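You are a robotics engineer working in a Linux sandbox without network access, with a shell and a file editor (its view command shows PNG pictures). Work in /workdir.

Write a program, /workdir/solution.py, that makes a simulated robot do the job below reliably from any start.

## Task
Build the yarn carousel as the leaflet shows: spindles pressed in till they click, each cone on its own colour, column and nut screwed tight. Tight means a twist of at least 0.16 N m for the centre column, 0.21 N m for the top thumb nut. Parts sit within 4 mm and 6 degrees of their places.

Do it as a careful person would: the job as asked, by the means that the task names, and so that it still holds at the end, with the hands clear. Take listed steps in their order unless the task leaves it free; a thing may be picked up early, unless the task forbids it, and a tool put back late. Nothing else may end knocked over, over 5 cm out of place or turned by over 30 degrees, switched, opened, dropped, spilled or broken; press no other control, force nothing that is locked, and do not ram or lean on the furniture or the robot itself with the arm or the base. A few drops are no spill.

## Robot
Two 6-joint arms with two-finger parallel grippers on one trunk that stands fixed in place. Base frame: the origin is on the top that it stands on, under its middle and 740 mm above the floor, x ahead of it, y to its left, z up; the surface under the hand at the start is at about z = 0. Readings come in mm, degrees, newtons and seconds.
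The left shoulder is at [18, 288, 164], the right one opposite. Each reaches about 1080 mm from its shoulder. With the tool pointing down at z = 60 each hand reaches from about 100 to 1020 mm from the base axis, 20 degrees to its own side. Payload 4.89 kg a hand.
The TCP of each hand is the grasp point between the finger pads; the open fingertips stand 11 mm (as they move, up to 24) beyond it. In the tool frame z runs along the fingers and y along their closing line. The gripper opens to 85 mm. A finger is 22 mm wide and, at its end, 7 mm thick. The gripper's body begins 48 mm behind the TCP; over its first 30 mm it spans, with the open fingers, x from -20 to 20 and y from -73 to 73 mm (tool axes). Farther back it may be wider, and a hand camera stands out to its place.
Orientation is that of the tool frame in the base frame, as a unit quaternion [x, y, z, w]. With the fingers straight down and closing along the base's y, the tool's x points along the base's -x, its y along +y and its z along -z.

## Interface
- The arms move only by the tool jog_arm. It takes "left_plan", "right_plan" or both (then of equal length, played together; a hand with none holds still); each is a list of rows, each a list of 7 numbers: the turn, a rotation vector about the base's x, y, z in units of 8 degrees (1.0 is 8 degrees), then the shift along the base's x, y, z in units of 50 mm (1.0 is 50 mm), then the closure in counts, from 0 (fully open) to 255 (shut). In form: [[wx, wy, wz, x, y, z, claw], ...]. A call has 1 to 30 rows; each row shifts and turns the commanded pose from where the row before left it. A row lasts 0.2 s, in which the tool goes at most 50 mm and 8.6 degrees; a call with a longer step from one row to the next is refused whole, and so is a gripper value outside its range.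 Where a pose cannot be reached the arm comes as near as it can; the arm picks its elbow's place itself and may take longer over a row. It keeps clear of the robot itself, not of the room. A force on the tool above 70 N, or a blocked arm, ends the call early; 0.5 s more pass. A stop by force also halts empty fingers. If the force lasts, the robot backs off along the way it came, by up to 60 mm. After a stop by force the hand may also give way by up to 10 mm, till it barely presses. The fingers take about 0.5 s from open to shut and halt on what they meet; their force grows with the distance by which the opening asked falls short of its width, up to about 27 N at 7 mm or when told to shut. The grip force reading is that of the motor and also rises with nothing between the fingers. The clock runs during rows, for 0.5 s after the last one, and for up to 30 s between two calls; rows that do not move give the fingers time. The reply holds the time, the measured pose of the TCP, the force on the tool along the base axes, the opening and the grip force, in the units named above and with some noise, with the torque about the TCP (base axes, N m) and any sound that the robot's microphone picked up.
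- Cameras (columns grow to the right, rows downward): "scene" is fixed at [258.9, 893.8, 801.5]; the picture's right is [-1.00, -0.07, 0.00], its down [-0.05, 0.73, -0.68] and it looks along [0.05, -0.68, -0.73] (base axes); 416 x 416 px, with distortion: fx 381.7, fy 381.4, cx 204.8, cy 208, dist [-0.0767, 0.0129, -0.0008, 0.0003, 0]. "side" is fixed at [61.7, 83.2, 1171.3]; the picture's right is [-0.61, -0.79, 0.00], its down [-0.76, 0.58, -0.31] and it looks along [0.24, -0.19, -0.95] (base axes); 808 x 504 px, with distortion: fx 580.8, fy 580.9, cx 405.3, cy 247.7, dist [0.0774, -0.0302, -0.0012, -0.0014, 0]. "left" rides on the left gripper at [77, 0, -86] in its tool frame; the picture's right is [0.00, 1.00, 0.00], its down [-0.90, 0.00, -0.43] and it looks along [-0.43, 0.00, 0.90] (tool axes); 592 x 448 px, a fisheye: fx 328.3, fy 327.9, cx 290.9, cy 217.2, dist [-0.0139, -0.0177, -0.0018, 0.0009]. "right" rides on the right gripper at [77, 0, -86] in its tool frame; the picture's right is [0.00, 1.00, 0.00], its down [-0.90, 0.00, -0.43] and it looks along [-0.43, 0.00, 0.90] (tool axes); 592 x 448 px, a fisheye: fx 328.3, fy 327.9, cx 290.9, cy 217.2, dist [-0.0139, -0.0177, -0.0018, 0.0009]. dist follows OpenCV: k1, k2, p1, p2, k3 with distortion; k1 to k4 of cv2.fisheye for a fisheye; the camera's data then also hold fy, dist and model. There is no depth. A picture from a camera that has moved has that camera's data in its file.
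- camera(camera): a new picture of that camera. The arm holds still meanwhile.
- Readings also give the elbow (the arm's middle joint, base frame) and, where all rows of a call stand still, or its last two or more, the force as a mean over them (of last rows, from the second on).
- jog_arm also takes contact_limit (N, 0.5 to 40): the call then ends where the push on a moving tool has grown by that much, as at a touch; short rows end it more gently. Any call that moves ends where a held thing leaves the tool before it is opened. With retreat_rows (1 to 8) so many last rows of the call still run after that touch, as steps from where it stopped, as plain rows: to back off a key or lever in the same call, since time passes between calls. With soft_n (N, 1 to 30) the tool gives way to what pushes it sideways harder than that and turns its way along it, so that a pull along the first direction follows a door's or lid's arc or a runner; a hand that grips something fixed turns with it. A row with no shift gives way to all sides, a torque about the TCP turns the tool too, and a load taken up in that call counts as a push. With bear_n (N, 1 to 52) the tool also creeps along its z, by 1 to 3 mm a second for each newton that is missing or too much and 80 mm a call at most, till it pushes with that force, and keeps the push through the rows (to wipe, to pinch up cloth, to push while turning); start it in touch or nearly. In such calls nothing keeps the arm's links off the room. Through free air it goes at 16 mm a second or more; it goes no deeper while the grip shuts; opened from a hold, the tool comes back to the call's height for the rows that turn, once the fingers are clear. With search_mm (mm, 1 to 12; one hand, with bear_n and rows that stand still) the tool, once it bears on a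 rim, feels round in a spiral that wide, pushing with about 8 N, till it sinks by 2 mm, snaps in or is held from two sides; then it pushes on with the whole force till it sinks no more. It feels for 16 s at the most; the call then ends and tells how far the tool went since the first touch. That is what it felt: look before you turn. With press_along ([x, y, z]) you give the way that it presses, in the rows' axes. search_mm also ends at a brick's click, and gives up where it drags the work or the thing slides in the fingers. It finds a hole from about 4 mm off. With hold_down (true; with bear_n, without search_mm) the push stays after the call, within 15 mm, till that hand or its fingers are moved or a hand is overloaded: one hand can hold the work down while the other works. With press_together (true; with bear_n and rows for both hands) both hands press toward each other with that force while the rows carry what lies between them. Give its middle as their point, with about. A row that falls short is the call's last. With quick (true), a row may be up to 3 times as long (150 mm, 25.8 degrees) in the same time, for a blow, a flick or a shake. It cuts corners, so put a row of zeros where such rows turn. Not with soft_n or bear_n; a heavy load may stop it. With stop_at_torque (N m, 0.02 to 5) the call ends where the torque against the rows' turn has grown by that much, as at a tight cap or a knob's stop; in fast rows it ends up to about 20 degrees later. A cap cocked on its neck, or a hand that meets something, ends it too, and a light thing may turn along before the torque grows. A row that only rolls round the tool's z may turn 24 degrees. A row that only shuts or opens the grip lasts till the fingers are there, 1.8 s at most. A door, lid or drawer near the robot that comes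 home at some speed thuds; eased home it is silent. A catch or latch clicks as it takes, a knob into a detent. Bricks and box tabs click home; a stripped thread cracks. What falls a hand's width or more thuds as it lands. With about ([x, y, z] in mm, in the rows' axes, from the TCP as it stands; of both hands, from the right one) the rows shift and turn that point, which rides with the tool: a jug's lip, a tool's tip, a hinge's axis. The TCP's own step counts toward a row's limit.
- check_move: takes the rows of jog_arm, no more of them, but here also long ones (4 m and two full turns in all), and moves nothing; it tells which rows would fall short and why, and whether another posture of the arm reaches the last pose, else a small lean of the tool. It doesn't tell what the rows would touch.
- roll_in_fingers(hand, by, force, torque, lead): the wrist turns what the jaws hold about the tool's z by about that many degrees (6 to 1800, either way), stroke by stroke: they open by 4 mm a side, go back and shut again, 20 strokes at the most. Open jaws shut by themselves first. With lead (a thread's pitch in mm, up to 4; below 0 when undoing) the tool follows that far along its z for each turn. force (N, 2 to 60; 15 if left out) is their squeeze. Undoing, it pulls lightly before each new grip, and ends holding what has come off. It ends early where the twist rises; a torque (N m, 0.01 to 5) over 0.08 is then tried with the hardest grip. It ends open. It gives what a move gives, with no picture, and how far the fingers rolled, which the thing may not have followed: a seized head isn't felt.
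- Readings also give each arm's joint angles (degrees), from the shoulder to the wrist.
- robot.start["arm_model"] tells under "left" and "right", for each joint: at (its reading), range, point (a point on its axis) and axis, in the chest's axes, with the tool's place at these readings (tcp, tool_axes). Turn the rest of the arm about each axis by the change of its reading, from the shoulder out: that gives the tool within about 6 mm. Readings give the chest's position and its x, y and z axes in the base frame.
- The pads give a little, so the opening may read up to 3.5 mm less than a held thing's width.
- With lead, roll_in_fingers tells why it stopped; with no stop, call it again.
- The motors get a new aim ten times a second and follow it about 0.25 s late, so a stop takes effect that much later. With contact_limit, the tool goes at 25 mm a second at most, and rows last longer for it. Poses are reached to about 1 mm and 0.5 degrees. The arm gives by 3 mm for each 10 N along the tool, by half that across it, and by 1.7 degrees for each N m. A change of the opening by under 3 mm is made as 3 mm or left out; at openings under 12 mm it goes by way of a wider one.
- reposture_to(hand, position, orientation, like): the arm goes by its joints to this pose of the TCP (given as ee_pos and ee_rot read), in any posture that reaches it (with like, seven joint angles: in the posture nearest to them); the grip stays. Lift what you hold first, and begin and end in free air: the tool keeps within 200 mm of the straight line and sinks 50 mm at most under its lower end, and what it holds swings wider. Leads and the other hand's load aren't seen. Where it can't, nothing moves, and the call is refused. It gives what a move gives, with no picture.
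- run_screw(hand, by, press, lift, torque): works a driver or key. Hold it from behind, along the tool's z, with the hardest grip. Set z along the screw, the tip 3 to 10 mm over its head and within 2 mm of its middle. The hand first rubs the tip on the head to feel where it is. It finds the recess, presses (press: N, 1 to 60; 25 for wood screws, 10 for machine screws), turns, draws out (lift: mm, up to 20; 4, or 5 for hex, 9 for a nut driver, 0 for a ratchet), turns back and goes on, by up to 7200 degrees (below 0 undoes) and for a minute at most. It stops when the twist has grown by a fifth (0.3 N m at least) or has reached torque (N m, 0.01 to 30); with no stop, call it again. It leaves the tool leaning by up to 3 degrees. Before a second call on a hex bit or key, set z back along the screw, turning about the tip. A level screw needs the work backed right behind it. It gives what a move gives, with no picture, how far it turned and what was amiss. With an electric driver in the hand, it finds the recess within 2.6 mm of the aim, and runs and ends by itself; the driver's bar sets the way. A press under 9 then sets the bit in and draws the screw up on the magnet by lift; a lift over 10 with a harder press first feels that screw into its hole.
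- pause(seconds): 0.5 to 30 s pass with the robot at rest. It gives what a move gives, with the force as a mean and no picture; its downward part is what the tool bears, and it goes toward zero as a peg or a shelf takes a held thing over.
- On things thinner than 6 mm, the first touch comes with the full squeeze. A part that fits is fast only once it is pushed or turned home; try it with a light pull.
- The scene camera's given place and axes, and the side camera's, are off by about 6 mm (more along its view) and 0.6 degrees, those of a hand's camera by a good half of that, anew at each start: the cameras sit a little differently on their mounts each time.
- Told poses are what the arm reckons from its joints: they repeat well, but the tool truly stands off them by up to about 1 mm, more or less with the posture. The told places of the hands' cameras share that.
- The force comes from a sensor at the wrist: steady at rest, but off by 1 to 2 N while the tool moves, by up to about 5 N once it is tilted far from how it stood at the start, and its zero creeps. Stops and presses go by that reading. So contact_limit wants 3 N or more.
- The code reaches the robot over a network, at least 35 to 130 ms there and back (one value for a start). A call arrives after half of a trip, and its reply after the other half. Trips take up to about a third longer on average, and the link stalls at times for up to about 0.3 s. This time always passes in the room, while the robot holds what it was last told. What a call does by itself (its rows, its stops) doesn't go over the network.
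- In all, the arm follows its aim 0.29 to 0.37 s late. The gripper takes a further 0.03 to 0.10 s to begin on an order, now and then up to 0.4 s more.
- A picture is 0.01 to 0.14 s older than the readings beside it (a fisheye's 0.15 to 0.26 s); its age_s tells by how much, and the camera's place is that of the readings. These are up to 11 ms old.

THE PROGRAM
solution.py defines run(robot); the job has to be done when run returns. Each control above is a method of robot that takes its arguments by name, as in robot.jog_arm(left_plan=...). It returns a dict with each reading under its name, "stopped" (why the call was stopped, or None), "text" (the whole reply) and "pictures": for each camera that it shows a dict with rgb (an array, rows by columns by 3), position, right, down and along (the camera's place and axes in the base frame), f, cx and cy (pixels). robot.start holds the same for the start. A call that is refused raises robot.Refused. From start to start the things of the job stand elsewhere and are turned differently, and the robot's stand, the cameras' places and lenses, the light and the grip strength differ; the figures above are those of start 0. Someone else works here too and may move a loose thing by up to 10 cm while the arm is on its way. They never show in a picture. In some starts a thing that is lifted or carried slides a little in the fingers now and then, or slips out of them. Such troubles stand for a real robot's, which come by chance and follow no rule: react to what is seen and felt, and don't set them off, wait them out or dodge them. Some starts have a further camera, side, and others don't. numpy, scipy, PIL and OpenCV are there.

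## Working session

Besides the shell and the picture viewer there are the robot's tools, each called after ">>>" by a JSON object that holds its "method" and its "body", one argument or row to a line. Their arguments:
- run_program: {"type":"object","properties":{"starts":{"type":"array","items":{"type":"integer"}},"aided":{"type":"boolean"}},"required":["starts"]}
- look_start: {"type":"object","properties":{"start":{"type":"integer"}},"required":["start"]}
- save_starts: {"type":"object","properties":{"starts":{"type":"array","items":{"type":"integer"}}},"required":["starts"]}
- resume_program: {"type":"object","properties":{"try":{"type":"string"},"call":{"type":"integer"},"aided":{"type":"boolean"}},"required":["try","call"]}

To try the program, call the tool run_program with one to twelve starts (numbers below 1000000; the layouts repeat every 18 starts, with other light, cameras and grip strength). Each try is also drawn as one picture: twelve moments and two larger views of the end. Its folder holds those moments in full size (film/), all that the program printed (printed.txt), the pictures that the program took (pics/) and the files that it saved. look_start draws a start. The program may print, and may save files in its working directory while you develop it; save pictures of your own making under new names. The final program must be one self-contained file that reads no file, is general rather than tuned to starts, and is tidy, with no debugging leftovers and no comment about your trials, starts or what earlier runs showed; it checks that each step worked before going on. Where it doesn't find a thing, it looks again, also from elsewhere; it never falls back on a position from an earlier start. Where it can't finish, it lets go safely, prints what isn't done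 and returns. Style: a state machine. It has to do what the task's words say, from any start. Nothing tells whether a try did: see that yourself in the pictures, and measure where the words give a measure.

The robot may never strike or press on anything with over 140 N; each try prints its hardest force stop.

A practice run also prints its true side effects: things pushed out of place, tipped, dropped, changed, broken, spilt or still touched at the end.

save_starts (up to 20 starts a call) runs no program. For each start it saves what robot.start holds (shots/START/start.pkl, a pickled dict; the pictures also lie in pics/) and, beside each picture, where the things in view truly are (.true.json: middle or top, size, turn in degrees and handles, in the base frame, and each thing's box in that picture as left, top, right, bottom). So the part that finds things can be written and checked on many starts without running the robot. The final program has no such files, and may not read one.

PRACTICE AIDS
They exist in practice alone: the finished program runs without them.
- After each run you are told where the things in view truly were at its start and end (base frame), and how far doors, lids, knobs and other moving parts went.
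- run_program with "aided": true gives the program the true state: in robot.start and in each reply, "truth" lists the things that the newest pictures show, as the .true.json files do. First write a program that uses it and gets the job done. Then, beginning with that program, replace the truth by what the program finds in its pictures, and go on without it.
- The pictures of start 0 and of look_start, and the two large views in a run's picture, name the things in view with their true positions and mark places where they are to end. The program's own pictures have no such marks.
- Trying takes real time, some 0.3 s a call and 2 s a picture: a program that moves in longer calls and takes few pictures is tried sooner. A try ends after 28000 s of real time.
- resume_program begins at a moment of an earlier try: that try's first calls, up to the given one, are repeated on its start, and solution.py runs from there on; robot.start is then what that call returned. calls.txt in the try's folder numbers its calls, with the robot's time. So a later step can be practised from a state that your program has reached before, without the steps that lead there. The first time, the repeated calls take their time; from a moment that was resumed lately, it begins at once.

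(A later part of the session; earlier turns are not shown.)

```bash
cd /workdir && cat mk.sh && wc -l src/*.py && cat src/p0.py src/p1.py
```

```text
#!/bin/sh
cd /workdir; cat src/p[0-9].py $([ "$1" = final ] || echo src/tail_dev.py) $2 > solution.py; python3 -c "import ast;ast.parse(open('solution.py').read())"; python3 -m pyflakes solution.py 2>/dev/null | head; date
   73 src/p0.py
  274 src/p1.py
  331 src/p2.py
  114 src/p3.py
  181 src/p4.py
  454 src/p5.py
   45 src/t_collect.py
   51 src/tail_dev.py
 1523 total
"""Builds the yarn carousel with two arms, guided by the cameras on their hands.

Lengths are in mm and angles in degrees, in the base frame. A pose of a hand is the vector
(x, y, z, yaw, pitch): at pitch 0 the fingers point down, and a negative pitch leans the hand
so that its camera comes to lie on top.
"""
import itertools
import re
from dataclasses import dataclass, field

import cv2
import numpy as np
from scipy import ndimage
from scipy.spatial.transform import Rotation

UP = np.array([0.0, 0.0, 1.0])


class Setback(Exception):
    """A step did not work out; the state machine looks again and retries."""


def wrap(angle):
    return (angle + 180.0) % 360.0 - 180.0


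def unit(v):
    return v / np.maximum(np.linalg.norm(v, axis=-1, keepdims=True), 1e-9)


def toward(angle):
    """Level unit vectors of the given bearings."""
    a = np.radians(angle)
    return np.stack([np.cos(a), np.sin(a), np.zeros_like(a)], -1)


def bearing(v):
    return np.degrees(np.arctan2(v[..., 1], v[..., 0]))


def apart(a, b):
    """Level distance of two places."""
    return float(np.hypot(a[0] - b[0], a[1] - b[1]))


def pose_at(place, yaw, pitch=0.0):
    return np.array([place[0], place[1], place[2], yaw, pitch], float)


def shifted(pose, by):
    return pose + np.array([by[0], by[1], by[2], 0.0, 0.0])


def axes_of(poses):
    """The tool's axes at the given poses, as the columns of rotation matrices."""
    ahead, pitch = toward(poses[..., 3]), np.radians(poses[..., 4:5])
    x = -np.cos(pitch) * ahead - np.sin(pitch) * UP
    z = np.sin(pitch) * ahead - np.cos(pitch) * UP
    return np.stack([x, toward(poses[..., 3] + 90.0), z], -1)


def backed_off(pose, distance):
    return shifted(pose, -distance * axes_of(pose)[:, 2])


def grid_points(xs, ys, step, z=0.0):
    x, y = np.meshgrid(np.arange(xs[0], xs[1] + 1e-6, step), np.arange(ys[0], ys[1] + 1e-6, step))
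    return np.c_[x.ravel(), y.ravel(), np.full(x.size, z)]


def between(a, b, count):
    return a + np.linspace(0.0, 1.0, count)[:, None] * (b - a)


# ---------------------------------------------------------------------------------------------
# Room to move: the hand and the arm as balls, the things about them as posts and a wedge
# ---------------------------------------------------------------------------------------------

FULL_OPENING = 85.0
UPPER_ARM, FOREARM, WRIST_LINK, WRIST_TO_TCP = 425.0, 392.0, 100.0, 242.0
SHOULDER_SIDE, FOREARM_SIDE, WRIST_SIDE = 138.0, 7.0, 134.0
TRUNK_POSTS = [(0, 0, 54, 55), (65, 0, 34, 104), (20, 0, 34, 104), (-40, 0, 60, 700)]
LEAFLET_HALF_WIDTH, LEAFLET_LENGTH, LEAFLET_SLOPE = 214.0, 306.0, 60.0


def fingertip(opening):
    """How far the fingertips stand beyond the TCP."""
    return float(np.interp(opening, [0, 35, 55, 70, 85], [24.0, 23.2, 19.9, 16.2, 11.2]))


def hand_balls(opening):
    """The hand as balls (x, y, z, radius) in the tool frame."""
    tip, half = fingertip(opening), opening / 2
    balls = [(0, 0, -110, 40), (0, 0, -150, 42), (0, 0, -195, 45), (0, 0, -68, 21),
             (85, 0, -100, 22), (55, 0, -115, 16), (-40, 0, -100, 22)]
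    for side in (-1, 1):
        for x in (-7, 0, 7):
            balls += [(x, side * (half + out), tip - back, radius)
                      for back, out, radius in ((4, 3.5, 4.2), (12, 4.5, 5.2), (21, 5.5, 6), (31, 7, 8))]
        balls += [(0, side * (half + 13), tip - 47, 15), (0, side * (32 + 0.6 * half), -50, 19),
                  (0, side * (44 + 0.3 * half), -72, 20), (0, side * 22, -68, 21)]
    return np.array(balls, float)


def string_of_balls(a, b, radius, count):
    centres = a[..., None, :] + np.linspace(0, 1, count)[:, None] * (b - a)[..., None, :]
    return np.concatenate([centres, np.full(centres.shape[:-1] + (1,), float(radius))], -1)


def placed_balls(balls, poses):
    centres = poses[:, None, :3] + np.einsum('nij,mj->nmi', axes_of(poses), balls[:, :3])
    return np.concatenate([centres, np.broadcast_to(balls[:, 3:], centres.shape[:2] + (1,))], -1)


def gap_to_posts(balls, posts):
    """Per pose, the least gap between balls and upright posts (x, y, radius, top)."""
    if not len(posts):
        return np.full(len(balls), np.inf)
    side = np.hypot(balls[..., None, 0] - posts[:, 0], balls[..., None, 1] - posts[:, 1]) - posts[:, 2]
    above = balls[..., None, 2] - posts[:, 3]
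    gap = np.where((side > 0) & (above > 0), np.hypot(side, above), np.maximum(side, above))
    return (gap - balls[..., 3:]).min((1, 2))


def gap_between(balls, others):
    centres = np.linalg.norm(balls[:, :, None, :3] - others[:, None, :, :3], axis=-1)
    return (centres - balls[:, :, None, 3] - others[:, None, :, 3]).min((1, 2))


@dataclass
class Easel:
    """The leaflet on its stand: the middle of its lower edge and the bearing that it leans to."""
    front: np.ndarray
    yaw: float

    def gap(self, balls):
        """Per pose, the least gap to the easel and to the wall behind it."""
        slope = np.radians(LEAFLET_SLOPE)
        offset = balls[..., :3] - self.front
        deep, side = offset @ toward(self.yaw), np.abs(offset @ toward(self.yaw + 90.0)) - LEAFLET_HALF_WIDTH
        face = np.maximum(np.maximum(offset[..., 2] * np.cos(slope) - deep * np.sin(slope), -deep),
                          offset[..., 2] - LEAFLET_LENGTH * np.sin(slope))
        gap = np.where((side > 0) & (face > 0), np.hypot(side, face), np.maximum(side, face))
        return (np.minimum(gap, 235.0 - deep) - balls[..., 3]).min(1)


@dataclass
class Obstacles:
    posts: np.ndarray
    easel: Easel
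    other_arm: np.ndarray


# ---------------------------------------------------------------------------------------------
# An arm: its posture, its routes and its moves
# ---------------------------------------------------------------------------------------------

class Arm:
    def __init__(self, robot, side):
        self.robot, self.side = robot, side
        self.outward = 1.0 if side == 'left' else -1.0
        self.base = np.add(robot.start['chest position'], robot.start['arm_model'][side]['point'][0])
        self.reply = robot.start
        self.asked_opening = self.opening
        self.mount, self.tint = np.zeros(6), None
        self.adopt_pose()

    @property
    def place(self):
        return np.array(self.reply[self.side + '_ee_pos'], float)

    @property
    def axes(self):
        return Rotation.from_quat(self.reply[self.side + '_ee_rot']).as_matrix()

    @property
    def opening(self):
        return float(self.reply[self.side + '_opening'])

    @property
    def force(self):
        return np.array(self.reply[self.side + '_wrist_force'], float)

    @property
    def pose(self):
        """The commanded pose."""
        axes = self.aim_axes
        yaw = bearing(axes[:, 1]) - 90.0
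        return pose_at(self.aim, yaw, np.degrees(np.arctan2(axes[:, 2] @ toward(yaw), -axes[2, 2])))

    def adopt_pose(self):
        self.aim, self.aim_axes = self.place, self.axes

    def posture(self, poses):
        """Heading, wrist roll, reachability and the links as balls, for each pose."""
        axes = axes_of(poses)
        wrist = poses[:, :3] - WRIST_TO_TCP * axes[:, :, 2]
        reach = np.hypot(*(wrist - self.base)[:, :2].T)
        heading = bearing(wrist - self.base) + self.outward * np.degrees(
            np.arcsin(np.minimum(WRIST_SIDE / reach, 1.0)))
        ahead, inward = toward(heading), toward(heading - self.outward * 90.0)
        link = unit(np.cross(axes[:, :, 2], toward(heading + 90.0)))
        roll = np.degrees(np.arctan2(-(link * axes[:, :, 1]).sum(1), -(link * axes[:, :, 0]).sum(1)))
        knuckle = wrist - WRIST_LINK * link
        out, up = ((knuckle - self.base) * ahead).sum(1), knuckle[:, 2] - self.base[2]
        span = np.hypot(out, up)
        rise = np.arctan2(up, out) + np.arccos(np.clip(
            (span ** 2 + UPPER_ARM ** 2 - FOREARM ** 2) / (2 * span * UPPER_ARM), -1, 1))
        elbow = self.base + UPPER_ARM * (np.cos(rise)[:, None] * ahead + np.sin(rise)[:, None] * UP)
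        hinge = knuckle - (WRIST_SIDE - FOREARM_SIDE) * inward
        shoulder = self.base + SHOULDER_SIDE * inward
        reachable = (reach > WRIST_SIDE + 30) & (span > 130) & (span < 800) & (np.abs(roll) < 168)
        near = np.concatenate([string_of_balls(shoulder - 60 * inward, shoulder + 15 * inward, 64, 3),
                               string_of_balls(shoulder, elbow + SHOULDER_SIDE * inward, 56, 7)], 1)
        far = np.concatenate([string_of_balls(elbow + FOREARM_SIDE * inward, hinge, 50, 7),
                              string_of_balls(hinge, knuckle, 48, 3), string_of_balls(knuckle, wrist, 50, 3)], 1)
        return heading, roll, reachable, near, far

    def station(self, radius, angle, height, pitch=0.0):
        """A pose given from the arm's base; the angle counts away from the other arm."""
        place = self.base * [1, 1, 0] + radius * toward(self.outward * angle) + height * UP
        return pose_at(place, self.outward * angle, pitch)

    def balls(self, pose):
        """The whole arm at a pose, as an obstacle to the other one."""
        near, far = self.posture(pose[None])[3:]
        return np.concatenate([near, far, placed_balls(hand_balls(FULL_OPENING)[::3], pose[None])], 1)

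    def gaps(self, poses, balls, obstacles):
        """Per pose, the least gap that the hand, its load and the arm keep to everything else."""
        _, _, reachable, near, far = self.posture(poses)
        hand = placed_balls(balls, poses)
        moving = np.concatenate([hand, far], 1)
        gaps = [gap_to_posts(moving, obstacles.posts), gap_between(hand, near),
                gap_between(np.concatenate([moving, near], 1), obstacles.other_arm) - 10.0,
                (moving[..., 2] - moving[..., 3])[:, moving[0, :, 3] > 12].min(1)]
        if obstacles.easel is not None:
            gaps.append(obstacles.easel.gap(moving) - 5.0)
        return np.where(reachable, np.min(gaps, 0), -100.0)

    def swing(self, a, b, bulge=0.0, count=12):
        """A path from pose a to pose b that goes round the arm's base and spares the wrist's stops."""
        ends = np.array([a, b])
        wrist = ends[:, :3] - WRIST_TO_TCP * axes_of(ends)[:, :, 2] - self.base
        heading = self.posture(ends)[0]
        polar = np.c_[np.hypot(wrist[:, 0], wrist[:, 1]), bearing(wrist), ends[:, 2],
                      heading + wrap(ends[:, 3] - heading), ends[:, 4]]
        path = between(*polar, count)
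        radius = path[:, 0] + bulge * np.sin(np.linspace(0, np.pi, count))
        path[:, :2] = (self.base + radius[:, None] * toward(path[:, 1]) + WRIST_TO_TCP * axes_of(path)[:, :, 2])[:, :2]
        return path

    def routes(self, a, b, balls, obstacles):
        """Clear ways from pose a to pose b, the lowest first; each is a list of legs."""
        def raised(pose, height):
            lean = np.radians(np.clip(pose[4], -30.0, 30.0))
            return shifted(pose, max(height - pose[2], 0.0) * (UP - np.tan(lean) * toward(pose[3])))

        at_ends = self.gaps(np.array([a, b]), balls, obstacles)
        lowest = min(a[2], b[2])
        for height in lowest + np.array([0, 25, 50, 80, 110, 150, 200, 260, 330]):
            for bulge in (0.0, -70.0, 70.0):
                top_a, top_b = raised(a, height), raised(b, height)
                legs = [between(a, top_a, 5), self.swing(top_a, top_b, bulge), between(top_b, b, 5)]
                dense = self.swing(top_a, top_b, bulge, 34)
                way = np.r_[0, np.cumsum(np.linalg.norm(np.diff(dense[:, :3], axis=0), axis=1))]
                wanted = np.minimum(np.minimum(at_ends[0] - 4 + 0.2 * way, at_ends[1] - 4 + 0.2 * way[::-1]), 22.0)
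                if ((self.gaps(dense, balls, obstacles) >= wanted).all()
                        and self.gaps(legs[0], balls, obstacles).min() >= min(at_ends[0] - 2, 6.0)
                        and self.gaps(legs[2], balls, obstacles).min() >= min(at_ends[1] - 2, 6.0)):
                    yield legs
                    break

    def rows_through(self, poses, opening):
        places = np.vstack([self.aim, poses[:, :3]])
        turns = Rotation.from_matrix(np.concatenate([self.aim_axes[None], axes_of(poses)]))
        claw = float(np.clip(round(255 * (1 - opening / FULL_OPENING)), 0, 255))
        return np.c_[(turns[1:] * turns[:-1].inv()).as_rotvec(degrees=True) / 8.0,
                     np.diff(places, axis=0) / 50.0, np.full(len(poses), claw)].tolist()

    def short_rows(self, poses):
        """Asks the robot which of these poses, counted from 1, the arm would not get to."""
        try:
            reply = self.robot.check_move(**{self.side + '_plan': self.rows_through(poses, self.asked_opening)})
        except self.robot.Refused:
            return [1]
        verdict = str(reply.get(self.side + ' hand would fall short', ''))
        return [int(row) for row in re.findall(r'\d+', verdict)[:1]]

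    def follow(self, legs, step=42.0, rest=0, **options):
        """Moves along legs of poses, easing in and out of each; tells whether nothing stopped it."""
        poses = []
        for leg in legs:
            change = np.abs(np.diff(leg, axis=0))
            effort = np.maximum(np.linalg.norm(change[:, :3], axis=1) / step, np.hypot(*change[:, 3:].T) / 7.5)
            done = np.r_[0, np.cumsum(effort)]
            if done[-1] > 1e-3:
                count = int(np.ceil(done[-1])) + (2 if done[-1] > 1 else 0)
                pace = np.minimum(np.minimum(np.arange(1, count + 1), np.arange(count, 0, -1)) / 3.0, 1.0)
                marks = np.cumsum(pace) / pace.sum() * done[-1]
                poses += list(np.stack([np.interp(marks, done, column) for column in leg.T], 1))
        poses += [legs[-1][-1]] * max(rest, not poses)
        for chunk in np.array_split(np.array(poses), -(-len(poses) // 30)):
            self.reply = self.robot.jog_arm(
                **{self.side + '_plan': self.rows_through(chunk, self.asked_opening)}, **options)
            self.aim, self.aim_axes = chunk[-1, :3].copy(), axes_of(chunk[-1])
            if self.reply['stopped'] or 'out of reach' in self.reply['text']:
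                self.adopt_pose()
                return False
        if 'bear_n' in options or np.linalg.norm(self.aim - self.place) > 2.5:
            self.adopt_pose()
        return True

    def line(self, goal, **options):
        start = self.pose
        start[3] = goal[3] + wrap(start[3] - goal[3])
        return self.follow([np.array([start, goal])], **options)

    def set_opening(self, opening, rest=3):
        self.asked_opening = opening
        return self.line(self.pose, rest=rest)

    def settle(self, goal):
        """Comes down to the goal, and takes out what friction leaves of the way."""
        self.line(shifted(goal, 2 * UP), step=20.0, rest=1)
        for _ in range(2):
            miss = (goal[:3] - self.place) * [1, 1, 0]
            self.line(shifted(self.pose, miss * (np.linalg.norm(miss) > 0.3) - UP), rest=1)

    def lower(self, distance, step, push):
        """Goes straight down till the push grows by so many newtons; tells whether it did."""
        return distance > 0.2 and not self.line(shifted(self.pose, -distance * UP), step=step, contact_limit=push)

    def route_to(self, goal, balls, obstacles, beyond=()):
        """The lowest clear route that the robot agrees to, along with the poses beyond it; or None."""
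        for legs in itertools.islice(self.routes(self.pose, goal, balls, obstacles), 4):
            short = self.short_rows(np.vstack([legs[0][-1], legs[1][1:], goal, *beyond]))
            if not short:
                return legs
            if min(short) > len(legs[1]):
                break
        return None

    def look(self):
        data = self.robot.camera(camera=self.side)['pictures'][self.side]
        return Picture(data, self.mount, self.place, self.axes, self.opening, self.tint)
```

```bash
cd /workdir && cat src/p2.py src/p3.py
```

```text
# ---------------------------------------------------------------------------------------------
# The parts as solids of revolution, and their outlines
# ---------------------------------------------------------------------------------------------

COLOURS = ('red', 'orange', 'yellow', 'green', 'blue', 'purple')
SOCKET_CIRCLE = 62.0
SOCKETS = SOCKET_CIRCLE * toward(60.0 * np.arange(6))


@dataclass(frozen=True)
class Shape:
    """A part's form about its own axis.

    drums: (z0, r0, z1, r1) that make its outline, the main one first
    marks: circles (x, y, z, r) that show from above
    extra: drums that take room but have no plain outline
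    band: how far inside and outside of the outline its colour is sampled
    """
    drums: tuple
    marks: tuple = ()
    extra: tuple = ()
    band: float = 4.0

    @property
    def height(self):
        return max(drum[2] for drum in self.drums + self.extra)

    @property
    def waist(self):
        """The height of the main drum's middle."""
        return (self.drums[0][0] + self.drums[0][2]) / 2

    @property
    def radius(self):
        return max(drum[1] for drum in self.drums + self.extra)


FOOT = Shape(((0, 79.9, 9, 79.9),), extra=((9, 78, 12, 78), (12, 10, 54, 10), (54, 4, 68, 4)), band=8.0)
RACK = Shape(((0, 20, 260, 20),), band=7.0)
RING = Shape(((1, 27, 7, 27),), ((0, 0, 7.5, 10.3),))
TURNTABLE = Shape(((0, 87.7, 15.5, 87.7), (16, 20.7, 33, 20.7)),
                  ((0, 0, 33.5, 10.3),) + tuple((x, y, 16.3, 24.0) for x, y, _ in SOCKETS), band=8.0)
SPINDLE = Shape(((12, 6, 84, 6), (84, 6, 87, 4), (0, 4, 12, 4)), band=2.5)
CONE = Shape(((4, 19.5, 58, 14.5), (58, 9.5, 64, 9.5)), ((0, 0, 64, 6.5),))
COLUMN = Shape(((0, 13.6, 84.5, 13.6), (85, 4, 127.5, 4)))
GUIDE = Shape(((1, 20, 15, 20),), ((0, 0, 15.5, 4.7),), extra=((5, 55, 11, 55),))
PAD = Shape(((1, 24, 15, 24),), ((0, 0, 15.5, 4.5),))
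NUT = Shape(((0, 15.5, 19, 15.5),), extra=((19, 12, 24, 12),))


@dataclass
class Solid:
    """A shape somewhere: the middle of its underside, and its axes as columns, the last one upward."""
    shape: Shape
    origin: np.ndarray
    axes: np.ndarray = field(default_factory=lambda: np.eye(3))

    @property
    def axis(self):
        return self.axes[:, 2]

    def point(self, local):
        return self.origin + np.asarray(local, float) @ self.axes.T

    @property
    def middle(self):
        return self.origin + self.shape.waist * self.axis

    @property
    def upright(self):
        return self.axis[2] > 0.87

    @property
    def lowest(self):
        sine = np.hypot(*self.axis[:2])
        return min(self.origin[2] + z * self.axis[2] - radius * sine
                   for z0, r0, z1, r1 in self.shape.drums for z, radius in ((z0, r0), (z1, r1)))

    def posts(self):
        """Upright posts (x, y, radius, top) that enclose it."""
        posts, sine = [], np.hypot(*self.axis[:2])
        for z0, r0, z1, r1 in self.shape.drums + self.shape.extra:
            cuts = np.linspace(z0, z1, int((z1 - z0) * sine / 12) + 2)
            for a, b in zip(cuts, cuts[1:]):
                ends, radius = self.point([[0, 0, a], [0, 0, b]]), np.interp(a, [z0, z1], [r0, r1])
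                posts.append((*ends.mean(0)[:2], np.hypot(radius, (b - a) * sine / 2), ends[:, 2].max() + radius * sine))
        return posts

    def balls(self):
        """Small balls (x, y, z, radius) just under its skin."""
        points = []
        for z0, r0, z1, r1 in self.shape.drums + self.shape.extra:
            for z in np.linspace(z0 + 3, z1 - 3, int((z1 - z0) / 22) + 2):
                radius = np.interp(z, [z0, z1], [r0, r1]) - 3
                points += list(z * UP + radius * toward(np.linspace(0, 360, int(radius / 3) + 2, endpoint=False)))
        return np.c_[self.point(points), np.full(len(points), 4.0)]

    def hides(self, points, eye, skip=None, margin=-0.4):
        """Which of the points lie behind this solid, seen from the eye."""
        start, sight = (points - self.origin) @ self.axes, (eye - points) @ self.axes
        hidden = np.zeros(points.shape[:-1], bool)
        climb = np.where(np.abs(sight[..., 2]) < 1e-6, 1e-6, sight[..., 2])
        nearest = -(start[..., :2] * sight[..., :2]).sum(-1) / ((sight[..., :2] ** 2).sum(-1) + 1e-9)
        for index, (z0, r0, z1, r1) in enumerate(self.shape.drums):
            if index != skip:
                a, b = (z0 + 0.2 - start[..., 2]) / climb, (z1 - 0.2 - start[..., 2]) / climb
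                enter, leave = np.maximum(np.minimum(a, b), 0.0), np.minimum(np.maximum(a, b), 1.0)
                at = start + np.clip(nearest, enter, np.maximum(enter, leave))[..., None] * sight
                radius = r0 + (r1 - r0) * (at[..., 2] - z0) / (z1 - z0)
                hidden |= (leave > enter) & (np.hypot(at[..., 0], at[..., 1]) < radius + margin)
        return hidden

    def edges(self, eye):
        """Points on the outline and on the marks that the eye sees, with the directions across them."""
        found = []
        for index, drum in enumerate(self.shape.drums):
            points, across, seen = (v[0] for v in drum_outline(drum, self.origin[None], self.axis[None], eye, 2.5))
            seen = seen & ~self.hides(points, eye, index)
            found.append((points[seen], across[seen]))
        if (eye - self.origin) @ self.axis > self.shape.height:
            for x, y, z, radius in self.shape.marks:
                angles = np.linspace(0, 360, int(14 + radius), endpoint=False)
                points = self.point([x, y, z] + radius * toward(angles))
                across = unit(np.cross(toward(angles + 90.0) @ self.axes.T, eye - points))
                seen = ~self.hides(points, eye)
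                found.append((points[seen], across[seen]))
        return [np.vstack(column) for column in zip(*found)]


def drum_outline(drum, origins, axes, eye, spacing):
    """For many poses of one drum: points that may be on its outline, the way outward, and which are on it."""
    z0, r0, z1, r1 = drum
    origins, axes = origins[:, None], axes[:, None]
    height = ((eye - origins) * axes).sum(-1, keepdims=True)
    beside = eye - origins - height * axes + 1e-6
    e1 = unit(beside)
    e2 = np.cross(axes, e1)
    grazing = (r0 + (r1 - r0) * (height - z0) / (z1 - z0)) / np.linalg.norm(beside, axis=-1, keepdims=True)
    count = int(np.clip(2 * np.pi * max(r0, r1) / spacing, 12, 90))
    angles = (np.arange(count)[:, None] + 0.5) * 2 * np.pi / count
    radial, tangent = np.cos(angles) * e1 + np.sin(angles) * e2, np.cos(angles) * e2 - np.sin(angles) * e1
    facing = np.cos(angles) > grazing
    points = [origins + z0 * axes + r0 * radial, origins + z1 * axes + r1 * radial]
    tangents = [tangent, tangent]
    on = [facing == (height > z0), facing != (height > z1)]
    steps = int(np.clip((z1 - z0) / (1.6 * spacing), 1, 20))
    along = (np.arange(steps)[:, None] + 0.5) / steps
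    cosine = np.clip(grazing, -1, 1)
    for side in (-1, 1):
        outward = cosine * e1 + side * np.sqrt(1 - cosine ** 2) * e2
        low, high = origins + z0 * axes + r0 * outward, origins + z1 * axes + r1 * outward
        points.append(low + along * (high - low))
        tangents.append(np.repeat(high - low, steps, 1))
        on.append(np.repeat(np.abs(grazing) < 1, steps, 1))
    points = np.concatenate(points, 1)
    across = unit(np.cross(np.concatenate(tangents, 1), eye - points))
    across *= np.sign((across * (points - origins - (z0 + z1) / 2 * axes)).sum(-1, keepdims=True))
    return points, across, np.concatenate(on, 1)[..., 0]


# ---------------------------------------------------------------------------------------------
# Pictures
# ---------------------------------------------------------------------------------------------

# Looks of surfaces against the mat: log(red / green), log(blue / green) and log(brightness).
SURFACES = {
    'mat': [(0, 0, 0.1), (0, 0.01, -0.25), (-0.01, 0.03, -0.6)],
    'white': [(0.07, 0.1, 0.45), (0.07, 0.11, 0.05)],
    'dark': [(0.05, 0.17, -0.6), (0.05, 0.15, -1.2)],
    'wood': [(0.27, -0.22, 0.0), (0.3, -0.2, -0.5), (0.3, -0.1, -1.0), (0.2, -0.12, -0.5), (0.42, -0.22, -0.9)],
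    'pink': [(0.47, 0.23, -0.15), (0.33, 0.2, -0.55)],
    'red': [(1.5, -0.1, -1.1), (1.0, 0.05, -0.5), (0.75, 0.05, -0.2), (0.85, -0.1, -1.3)],
    'orange': [(0.66, -1.1, -0.7), (0.56, -0.55, -0.15), (0.58, -0.65, -0.9)],
    'yellow': [(0.24, -1.3, -0.6), (0.2, -0.75, 0.0), (0.2, -0.7, -0.7)],
    'green': [(-0.7, -0.65, -1.1), (-0.42, -0.37, -0.4), (-0.4, -0.35, -1.2)],
    'blue': [(-0.7, 0.7, -0.9), (-0.35, 0.6, -0.3), (-0.35, 0.45, -1.2)],
    'purple': [(0.55, 0.92, -0.85), (0.4, 0.7, -0.25), (0.33, 0.6, -1.2)],
}
SURFACE_NAMES = list(SURFACES)
UNSEEN = len(SURFACES)
LOOK_WEIGHTS = np.float32([1.0, 0.7, 0.3])


def is_among(labels, surfaces):
    return np.array([name in surfaces for name in SURFACE_NAMES] + [False])[labels]


class Picture:
    """A picture of a hand's fisheye camera, placed with the correction known for its mount."""

    def __init__(self, data, mount, tcp, tool_axes, opening, tint=None):
        self.rgb = np.asarray(data['rgb'], np.float32)
        self.focus, self.centre = np.array([data['f'], data['fy']]), np.array([data['cx'], data['cy']])
        self.distortion = np.asarray(data['dist'], float)
        self.told_eye = np.asarray(data['position'], float)
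        self.told_axes = Rotation.from_matrix(np.array([data['right'], data['down'], data['along']]).T).as_matrix()
        self.remount(mount)
        self.tcp, self.tool_axes = tcp, tool_axes
        self.clear = self.clear_of_hand(opening)
        luma = self.rgb @ np.float32([0.3, 0.55, 0.15])
        planes = np.dstack([luma, 1.3 * (self.rgb[..., 0] - luma), 1.1 * (self.rgb[..., 2] - luma)])
        self.smooth = cv2.GaussianBlur(planes, (0, 0), 0.7) * np.float32(120.0 / np.percentile(luma, 70))
        self.sort_surfaces(tint)

    def clear_of_hand(self, opening):
        """The pixels that show the room, and neither the hand nor the frame's rim."""
        clear = np.zeros(self.rgb.shape[:2], np.uint8)
        cv2.circle(clear, tuple(int(c) for c in self.centre), 315, 1, -1)
        clear[:5] = clear[-6:] = clear[:, :5] = clear[:, -6:] = 0
        balls = hand_balls(opening)
        balls = balls[(np.abs(balls[:, 0]) < 30) & (balls[:, 2] > -100)]
        centres = self.tcp + balls[:, :3] @ self.tool_axes.T
        radii = self.focus[0] * (balls[:, 3] + 1.0) / np.linalg.norm(centres - self.eye, axis=1)
        for (u, v), radius in zip(self.project(centres), radii):
            cv2.circle(clear, (int(u), int(v)), int(radius + 1), 0, -1)
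        return clear.astype(bool)

    def sort_surfaces(self, tint):
        """Measures each pixel's look against the mat's, and names the surface that it is most like."""
        soft = cv2.GaussianBlur(self.rgb, (0, 0), 0.9) + 4.0
        looks = np.log(np.dstack([soft[..., 0] / soft[..., 1], soft[..., 2] / soft[..., 1], soft.mean(-1)]))
        if tint is None:
            ground = grid_points((100, 500), (-400, 550), 12.0)
            tint = np.median(self.read(looks, ground[self.shows(ground)]), 0)[:2]
        sample = looks[::4, ::4][self.clear[::4, ::4]]
        mat = np.r_[tint, np.percentile(sample[:, 2], 65)]
        for _ in range(2):
            alike = np.linalg.norm(sample[:, :2] - mat[:2], axis=1) < 0.05
            if alike.mean() > 0.03:
                mat = np.median(sample[alike], 0)
        self.tint, self.looks = mat[:2], (looks - mat).astype(np.float32)
        known = np.float32([look for name in SURFACE_NAMES for look in SURFACES[name]]) * LOOK_WEIGHTS
        names = np.uint8([i for i, name in enumerate(SURFACE_NAMES) for _ in SURFACES[name]])
        self.surfaces = names[((self.looks * LOOK_WEIGHTS) @ known.T - (known ** 2).sum(1) / 2).argmax(-1)]
        self.surfaces[~self.clear] = UNSEEN

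    def read(self, image, points):
        pixels = np.rint(self.project(points)).astype(int)
        return image[np.clip(pixels[..., 1], 0, image.shape[0] - 1), np.clip(pixels[..., 0], 0, image.shape[1] - 1)]

    def is_of(self, surfaces, points):
        return is_among(self.read(self.surfaces, points), surfaces)

    def remount(self, mount):
        self.eye = self.told_eye + self.told_axes @ mount[:3]
        self.axes = self.told_axes @ Rotation.from_rotvec(mount[3:]).as_matrix()

    def project(self, points):
        local = (points - self.eye) @ self.axes
        off = np.hypot(local[..., 0], local[..., 1]) + 1e-9
        angle = np.arctan2(off, local[..., 2])
        square, k = np.minimum(angle, 1.3) ** 2, self.distortion
        bent = angle * (1 + square * (k[0] + square * (k[1] + square * (k[2] + square * k[3]))))
        return local[..., :2] * (bent / off)[..., None] * self.focus + self.centre

    def shows(self, points, blockers=()):
        """Which of the points are in the frame, and hidden neither by the fingers nor by the blockers."""
        seen = self.read(self.clear, points)
        for solid in blockers:
            seen &= ~solid.hides(points, self.eye, margin=1.5)
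        return seen

    def edge_offsets(self, pixels, normals, reach):
        """From each pixel along its normal: the way to the most likely edge, and that edge's strength."""
        offsets = np.arange(-reach - 1.0, reach + 1.01, 0.5)
        sideways = normals[:, ::-1] * [1, -1]
        profile = 0.0
        for side in (-1.0, 0.0, 1.0):
            at = ((pixels + side * sideways)[:, None] + offsets[:, None] * normals[:, None]).astype(np.float32)
            profile = profile + cv2.remap(self.smooth, at[..., 0], at[..., 1], cv2.INTER_CUBIC) / 3
        slope, offsets = np.linalg.norm(profile[:, 2:] - profile[:, :-2], axis=-1), offsets[1:-1]
        before, here, after = slope[:, :-2], slope[:, 1:-1], slope[:, 2:]
        merit = np.sqrt(here) * ((here >= before) & (here > after)) * np.exp(-0.5 * (offsets[1:-1] / reach) ** 2)
        best = (np.arange(len(pixels)), merit.argmax(1))
        bend = np.minimum(before[best] - 2 * here[best] + after[best], -1e-6)
        return (offsets[1:-1][best[1]] + 0.25 * np.clip((before[best] - after[best]) / bend, -1, 1),
                here[best] * (merit[best] > 0))


UPRIGHT = np.diag([30.0, 30.0, 0.0, 0.0, 0.0, 0.5])
MOUNT_SPREAD = np.array([3.0, 3.0, 3.0, 0.007, 0.007, 0.007])


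def fit_edges(solid, pictures, freedom=UPRIGHT, reach=4.0, blockers=(), mount=None):
    """Moves the solid till its edges lie on those in the pictures; gives the share of them that match.

    The columns of freedom are the shifts and turns it may make, each as long as is likely.
    A mount that is given is corrected in place, along with the solid.
    """
    basis = np.zeros((12, freedom.shape[1] + 6))
    basis[:6, :-6] = freedom
    moved = np.zeros(basis.shape[1])
    if mount is not None:
        basis[6:, -6:] = np.diag(MOUNT_SPREAD)
        moved[-6:] = mount / MOUNT_SPREAD
    for reach in np.maximum(reach * 0.72 ** np.arange(8), 1.5):
        slopes, misses, strengths = [], [], []
        for picture in pictures:
            points, across = solid.edges(picture.eye)
            seen = picture.shows(points, blockers)
            if not seen.any():
                continue
            points, across = points[seen], across[seen]
            pixels = picture.project(points)
            normals = unit(picture.project(points + 0.1 * across) - pixels)
            gain = np.stack([((picture.project(points + 0.1 * e) - pixels) * normals).sum(1) / 0.1
                             for e in np.eye(3)], 1)
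            slopes.append(np.c_[gain, np.cross(points - solid.origin, gain), -gain @ picture.axes,
                                -np.cross(points - picture.eye, gain) @ picture.axes] @ basis)
            miss, strength = picture.edge_offsets(pixels, normals, reach)
            misses.append(miss)
            strengths.append(strength)
        if sum(map(len, misses)) < 12:
            return 0.0
        slopes, misses, strengths = np.vstack(slopes), np.concatenate(misses), np.concatenate(strengths)
        trust, step = np.clip((strengths - 2.0) / 8.0, 0.0, 1.0), np.zeros(len(moved))
        for scale in (1.0, 0.5, 0.3):
            weights = trust / (1 + ((misses - slopes @ step) / (scale * reach)) ** 2) ** 2
            step = np.linalg.solve(slopes.T @ (weights[:, None] * slopes) + np.eye(len(moved)),
                                   slopes.T @ (weights * misses) - moved)
        moved += step
        change = basis @ step
        solid.origin = solid.origin + change[:3]
        solid.axes = Rotation.from_rotvec(change[3:6]).as_matrix() @ solid.axes
        if mount is not None:
            mount += change[6:]
            for picture in pictures:
                picture.remount(mount)
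    return float(((np.abs(misses) < 1.0) & (strengths > 4.0)).mean())


# ---------------------------------------------------------------------------------------------
# Finding things in pictures
# ---------------------------------------------------------------------------------------------

def spun(angle):
    return Rotation.from_euler('z', angle, degrees=True).as_matrix()


def axes_along(axis):
    """Axes of a solid whose own axis is the given one."""
    return Rotation.align_vectors([axis], [UP])[0].as_matrix()


def outline_scores(shape, surfaces, middles, axes, pictures, ground=('mat',), blockers=()):
    """For each pose, from 0 to 1: how well a thing of these surfaces fills the shape's outline and ends there."""
    drum = shape.drums[0]
    origins = middles - shape.waist * axes
    scores, refuted = np.zeros((2, len(pictures) + 1, len(origins)))
    views = np.zeros(len(origins))
    for row, picture in enumerate(pictures):
        labels = picture.read(picture.surfaces, middles[:, None] + 0.7 * drum[1] * toward(np.arange(4) * 90.0))
        views += (labels != UNSEEN).sum(1) >= 2
        refuted[row] = is_among(labels, ('mat',)).sum(1) >= 3
        likely = np.flatnonzero(is_among(labels, surfaces).sum(1) >= 2)
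        for chunk in np.array_split(likely, len(likely) // 2000 + 1) if len(likely) else ():
            points, across, on = drum_outline(drum, origins[chunk], axes[chunk], picture.eye, 2 * shape.band)
            inner, outer = points - shape.band * across, points + shape.band * across
            seen = on & picture.shows(inner, blockers) & picture.shows(outer)
            count = np.maximum(seen.sum(1), 0.6 * on.sum(1))
            step = np.linalg.norm((picture.read(picture.looks, inner) - picture.read(picture.looks, outer))
                                  * [1.0, 0.7, 0.5], axis=-1)
            filled = (seen * picture.is_of(surfaces, inner) * np.clip(step / 0.1 - 0.7, 0, 1)).sum(1) / count
            grounded = (seen * picture.is_of(ground, outer)).sum(1) / count if ground else 1.0
            scores[row, chunk] = filled * np.minimum(grounded / 0.5, 1.0)
    best = np.sort(scores, 0)[::-1]
    merit = best[0] if len(pictures) == 1 else 0.6 * best[0] + 0.4 * np.where(views > 1, best[1], 0.6 * best[0])
    return merit * (1 - refuted.sum(0) / np.maximum(views, 1))


def likely_places(surfaces, pictures, places, radius):
    """Those of the places about which the pictures show these surfaces."""
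    views = hits = 0
    for picture in pictures:
        labels = picture.read(picture.surfaces, places + [0.65 * radius, 0.0, 0.0])
        views += labels != UNSEEN
        hits += is_among(labels, surfaces)
    return places[(hits > 0) & (hits >= 0.4 * views)]


def seek(shape, surfaces, pictures, places, axes=UP[None], least=0.45, **options):
    """The best poses, as (score, solid), for a shape whose main drum has its middle at one of the places."""
    if len(places) * len(axes) > 3000:
        places = likely_places(surfaces, pictures, places, shape.drums[0][1])
    middles, axes = np.repeat(places, len(axes), 0), np.tile(axes, (len(places), 1))
    scores = outline_scores(shape, surfaces, middles, axes, pictures, **options)
    return [(scores[i], Solid(shape, middles[i] - shape.waist * axes[i], axes_along(axes[i])))
            for i in peaks(scores, middles, least, max(shape.drums[0][1], 15.0))]


def waist_grid(shape, centre, span):
    """Places for the middle of the main drum, about a given one and level with it."""
    return grid_points((centre[0] - span, centre[0] + span), (centre[1] - span, centre[1] + span),
                       0.8 * shape.band, centre[2])


def peaks(scores, places, least, spacing):
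    """Indices of the best scores that lie apart from each other, the best first."""
    scores, found = scores.copy(), []
    while len(scores) and scores.max() >= least and len(found) < 12:
        found.append(int(scores.argmax()))
        scores[np.linalg.norm(places - places[found[-1]], axis=1) < spacing] = 0.0
    return found


def turntable_spin(origin, pictures, last=None):
    """The bearing of the red disc; where the pictures leave a choice, the one nearest to the last."""
    angles = np.arange(0.0, 360.0, 1.5)
    votes = np.zeros(len(angles)) if last is None else -np.abs(wrap(angles - last)) / 20.0
    for picture in pictures:
        for index, colour in enumerate(COLOURS):
            points = (origin + 16 * UP + SOCKET_CIRCLE * toward(angles + 60.0 * index)[:, None]
                      + 22.0 * toward(np.arange(0.0, 360.0, 15.0)))
            votes += picture.is_of((colour,), points).sum(1)
    return angles[ndimage.uniform_filter1d(votes, 5, mode='wrap').argmax()]


def find_easel(pictures):
    """The leaflet, by its lower edge and its sides against the mat; None where it is not seen."""
    def score(candidates, band):
        slope = np.radians(LEAFLET_SLOPE)
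        rise = (np.cos(slope) * toward(candidates[:, 2]) + np.sin(slope) * UP)[:, None]
        across, front = toward(candidates[:, 2] + 90.0)[:, None], (candidates * [1, 1, 0])[:, None]
        along, up = np.linspace(-0.92, 0.92, 14)[:, None], np.linspace(0.06, 0.6, 7)[:, None] * LEAFLET_LENGTH
        edges = [(front + along * LEAFLET_HALF_WIDTH * across, rise)]
        edges += [(front + side * LEAFLET_HALF_WIDTH * across + up * rise, -side * across) for side in (-1, 1)]
        total = 0.0
        for picture, (edge, inward) in itertools.product(pictures, edges):
            against_mat = inward is rise or ((picture.eye - edge) * inward).sum(-1) > 0
            total += (picture.is_of(('white',), edge + band * inward) & against_mat
                      & picture.is_of(('mat',), edge - band * inward)).sum(1) / 28
        return total

    def around(centre, spans, steps):
        return centre + np.array(list(itertools.product(*[np.arange(-a, a + 0.1, b) for a, b in zip(spans, steps)])))

    best = np.array([520.0, 0.0, 0.0])
    for spans, steps, band in (((140, 330, 30), (20, 30, 6), 20.0), ((24, 32, 6), (6, 8, 2), 8.0),
                               ((6, 8, 2), (2, 2, 0.5), 3.0)):
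        candidates = around(best, spans, steps)
        scores = score(candidates, band)
        best = candidates[scores >= 0.97 * scores.max()].mean(0)
    return Easel(best * [1, 1, 0], best[2]) if scores.max() > 0.6 else None
```

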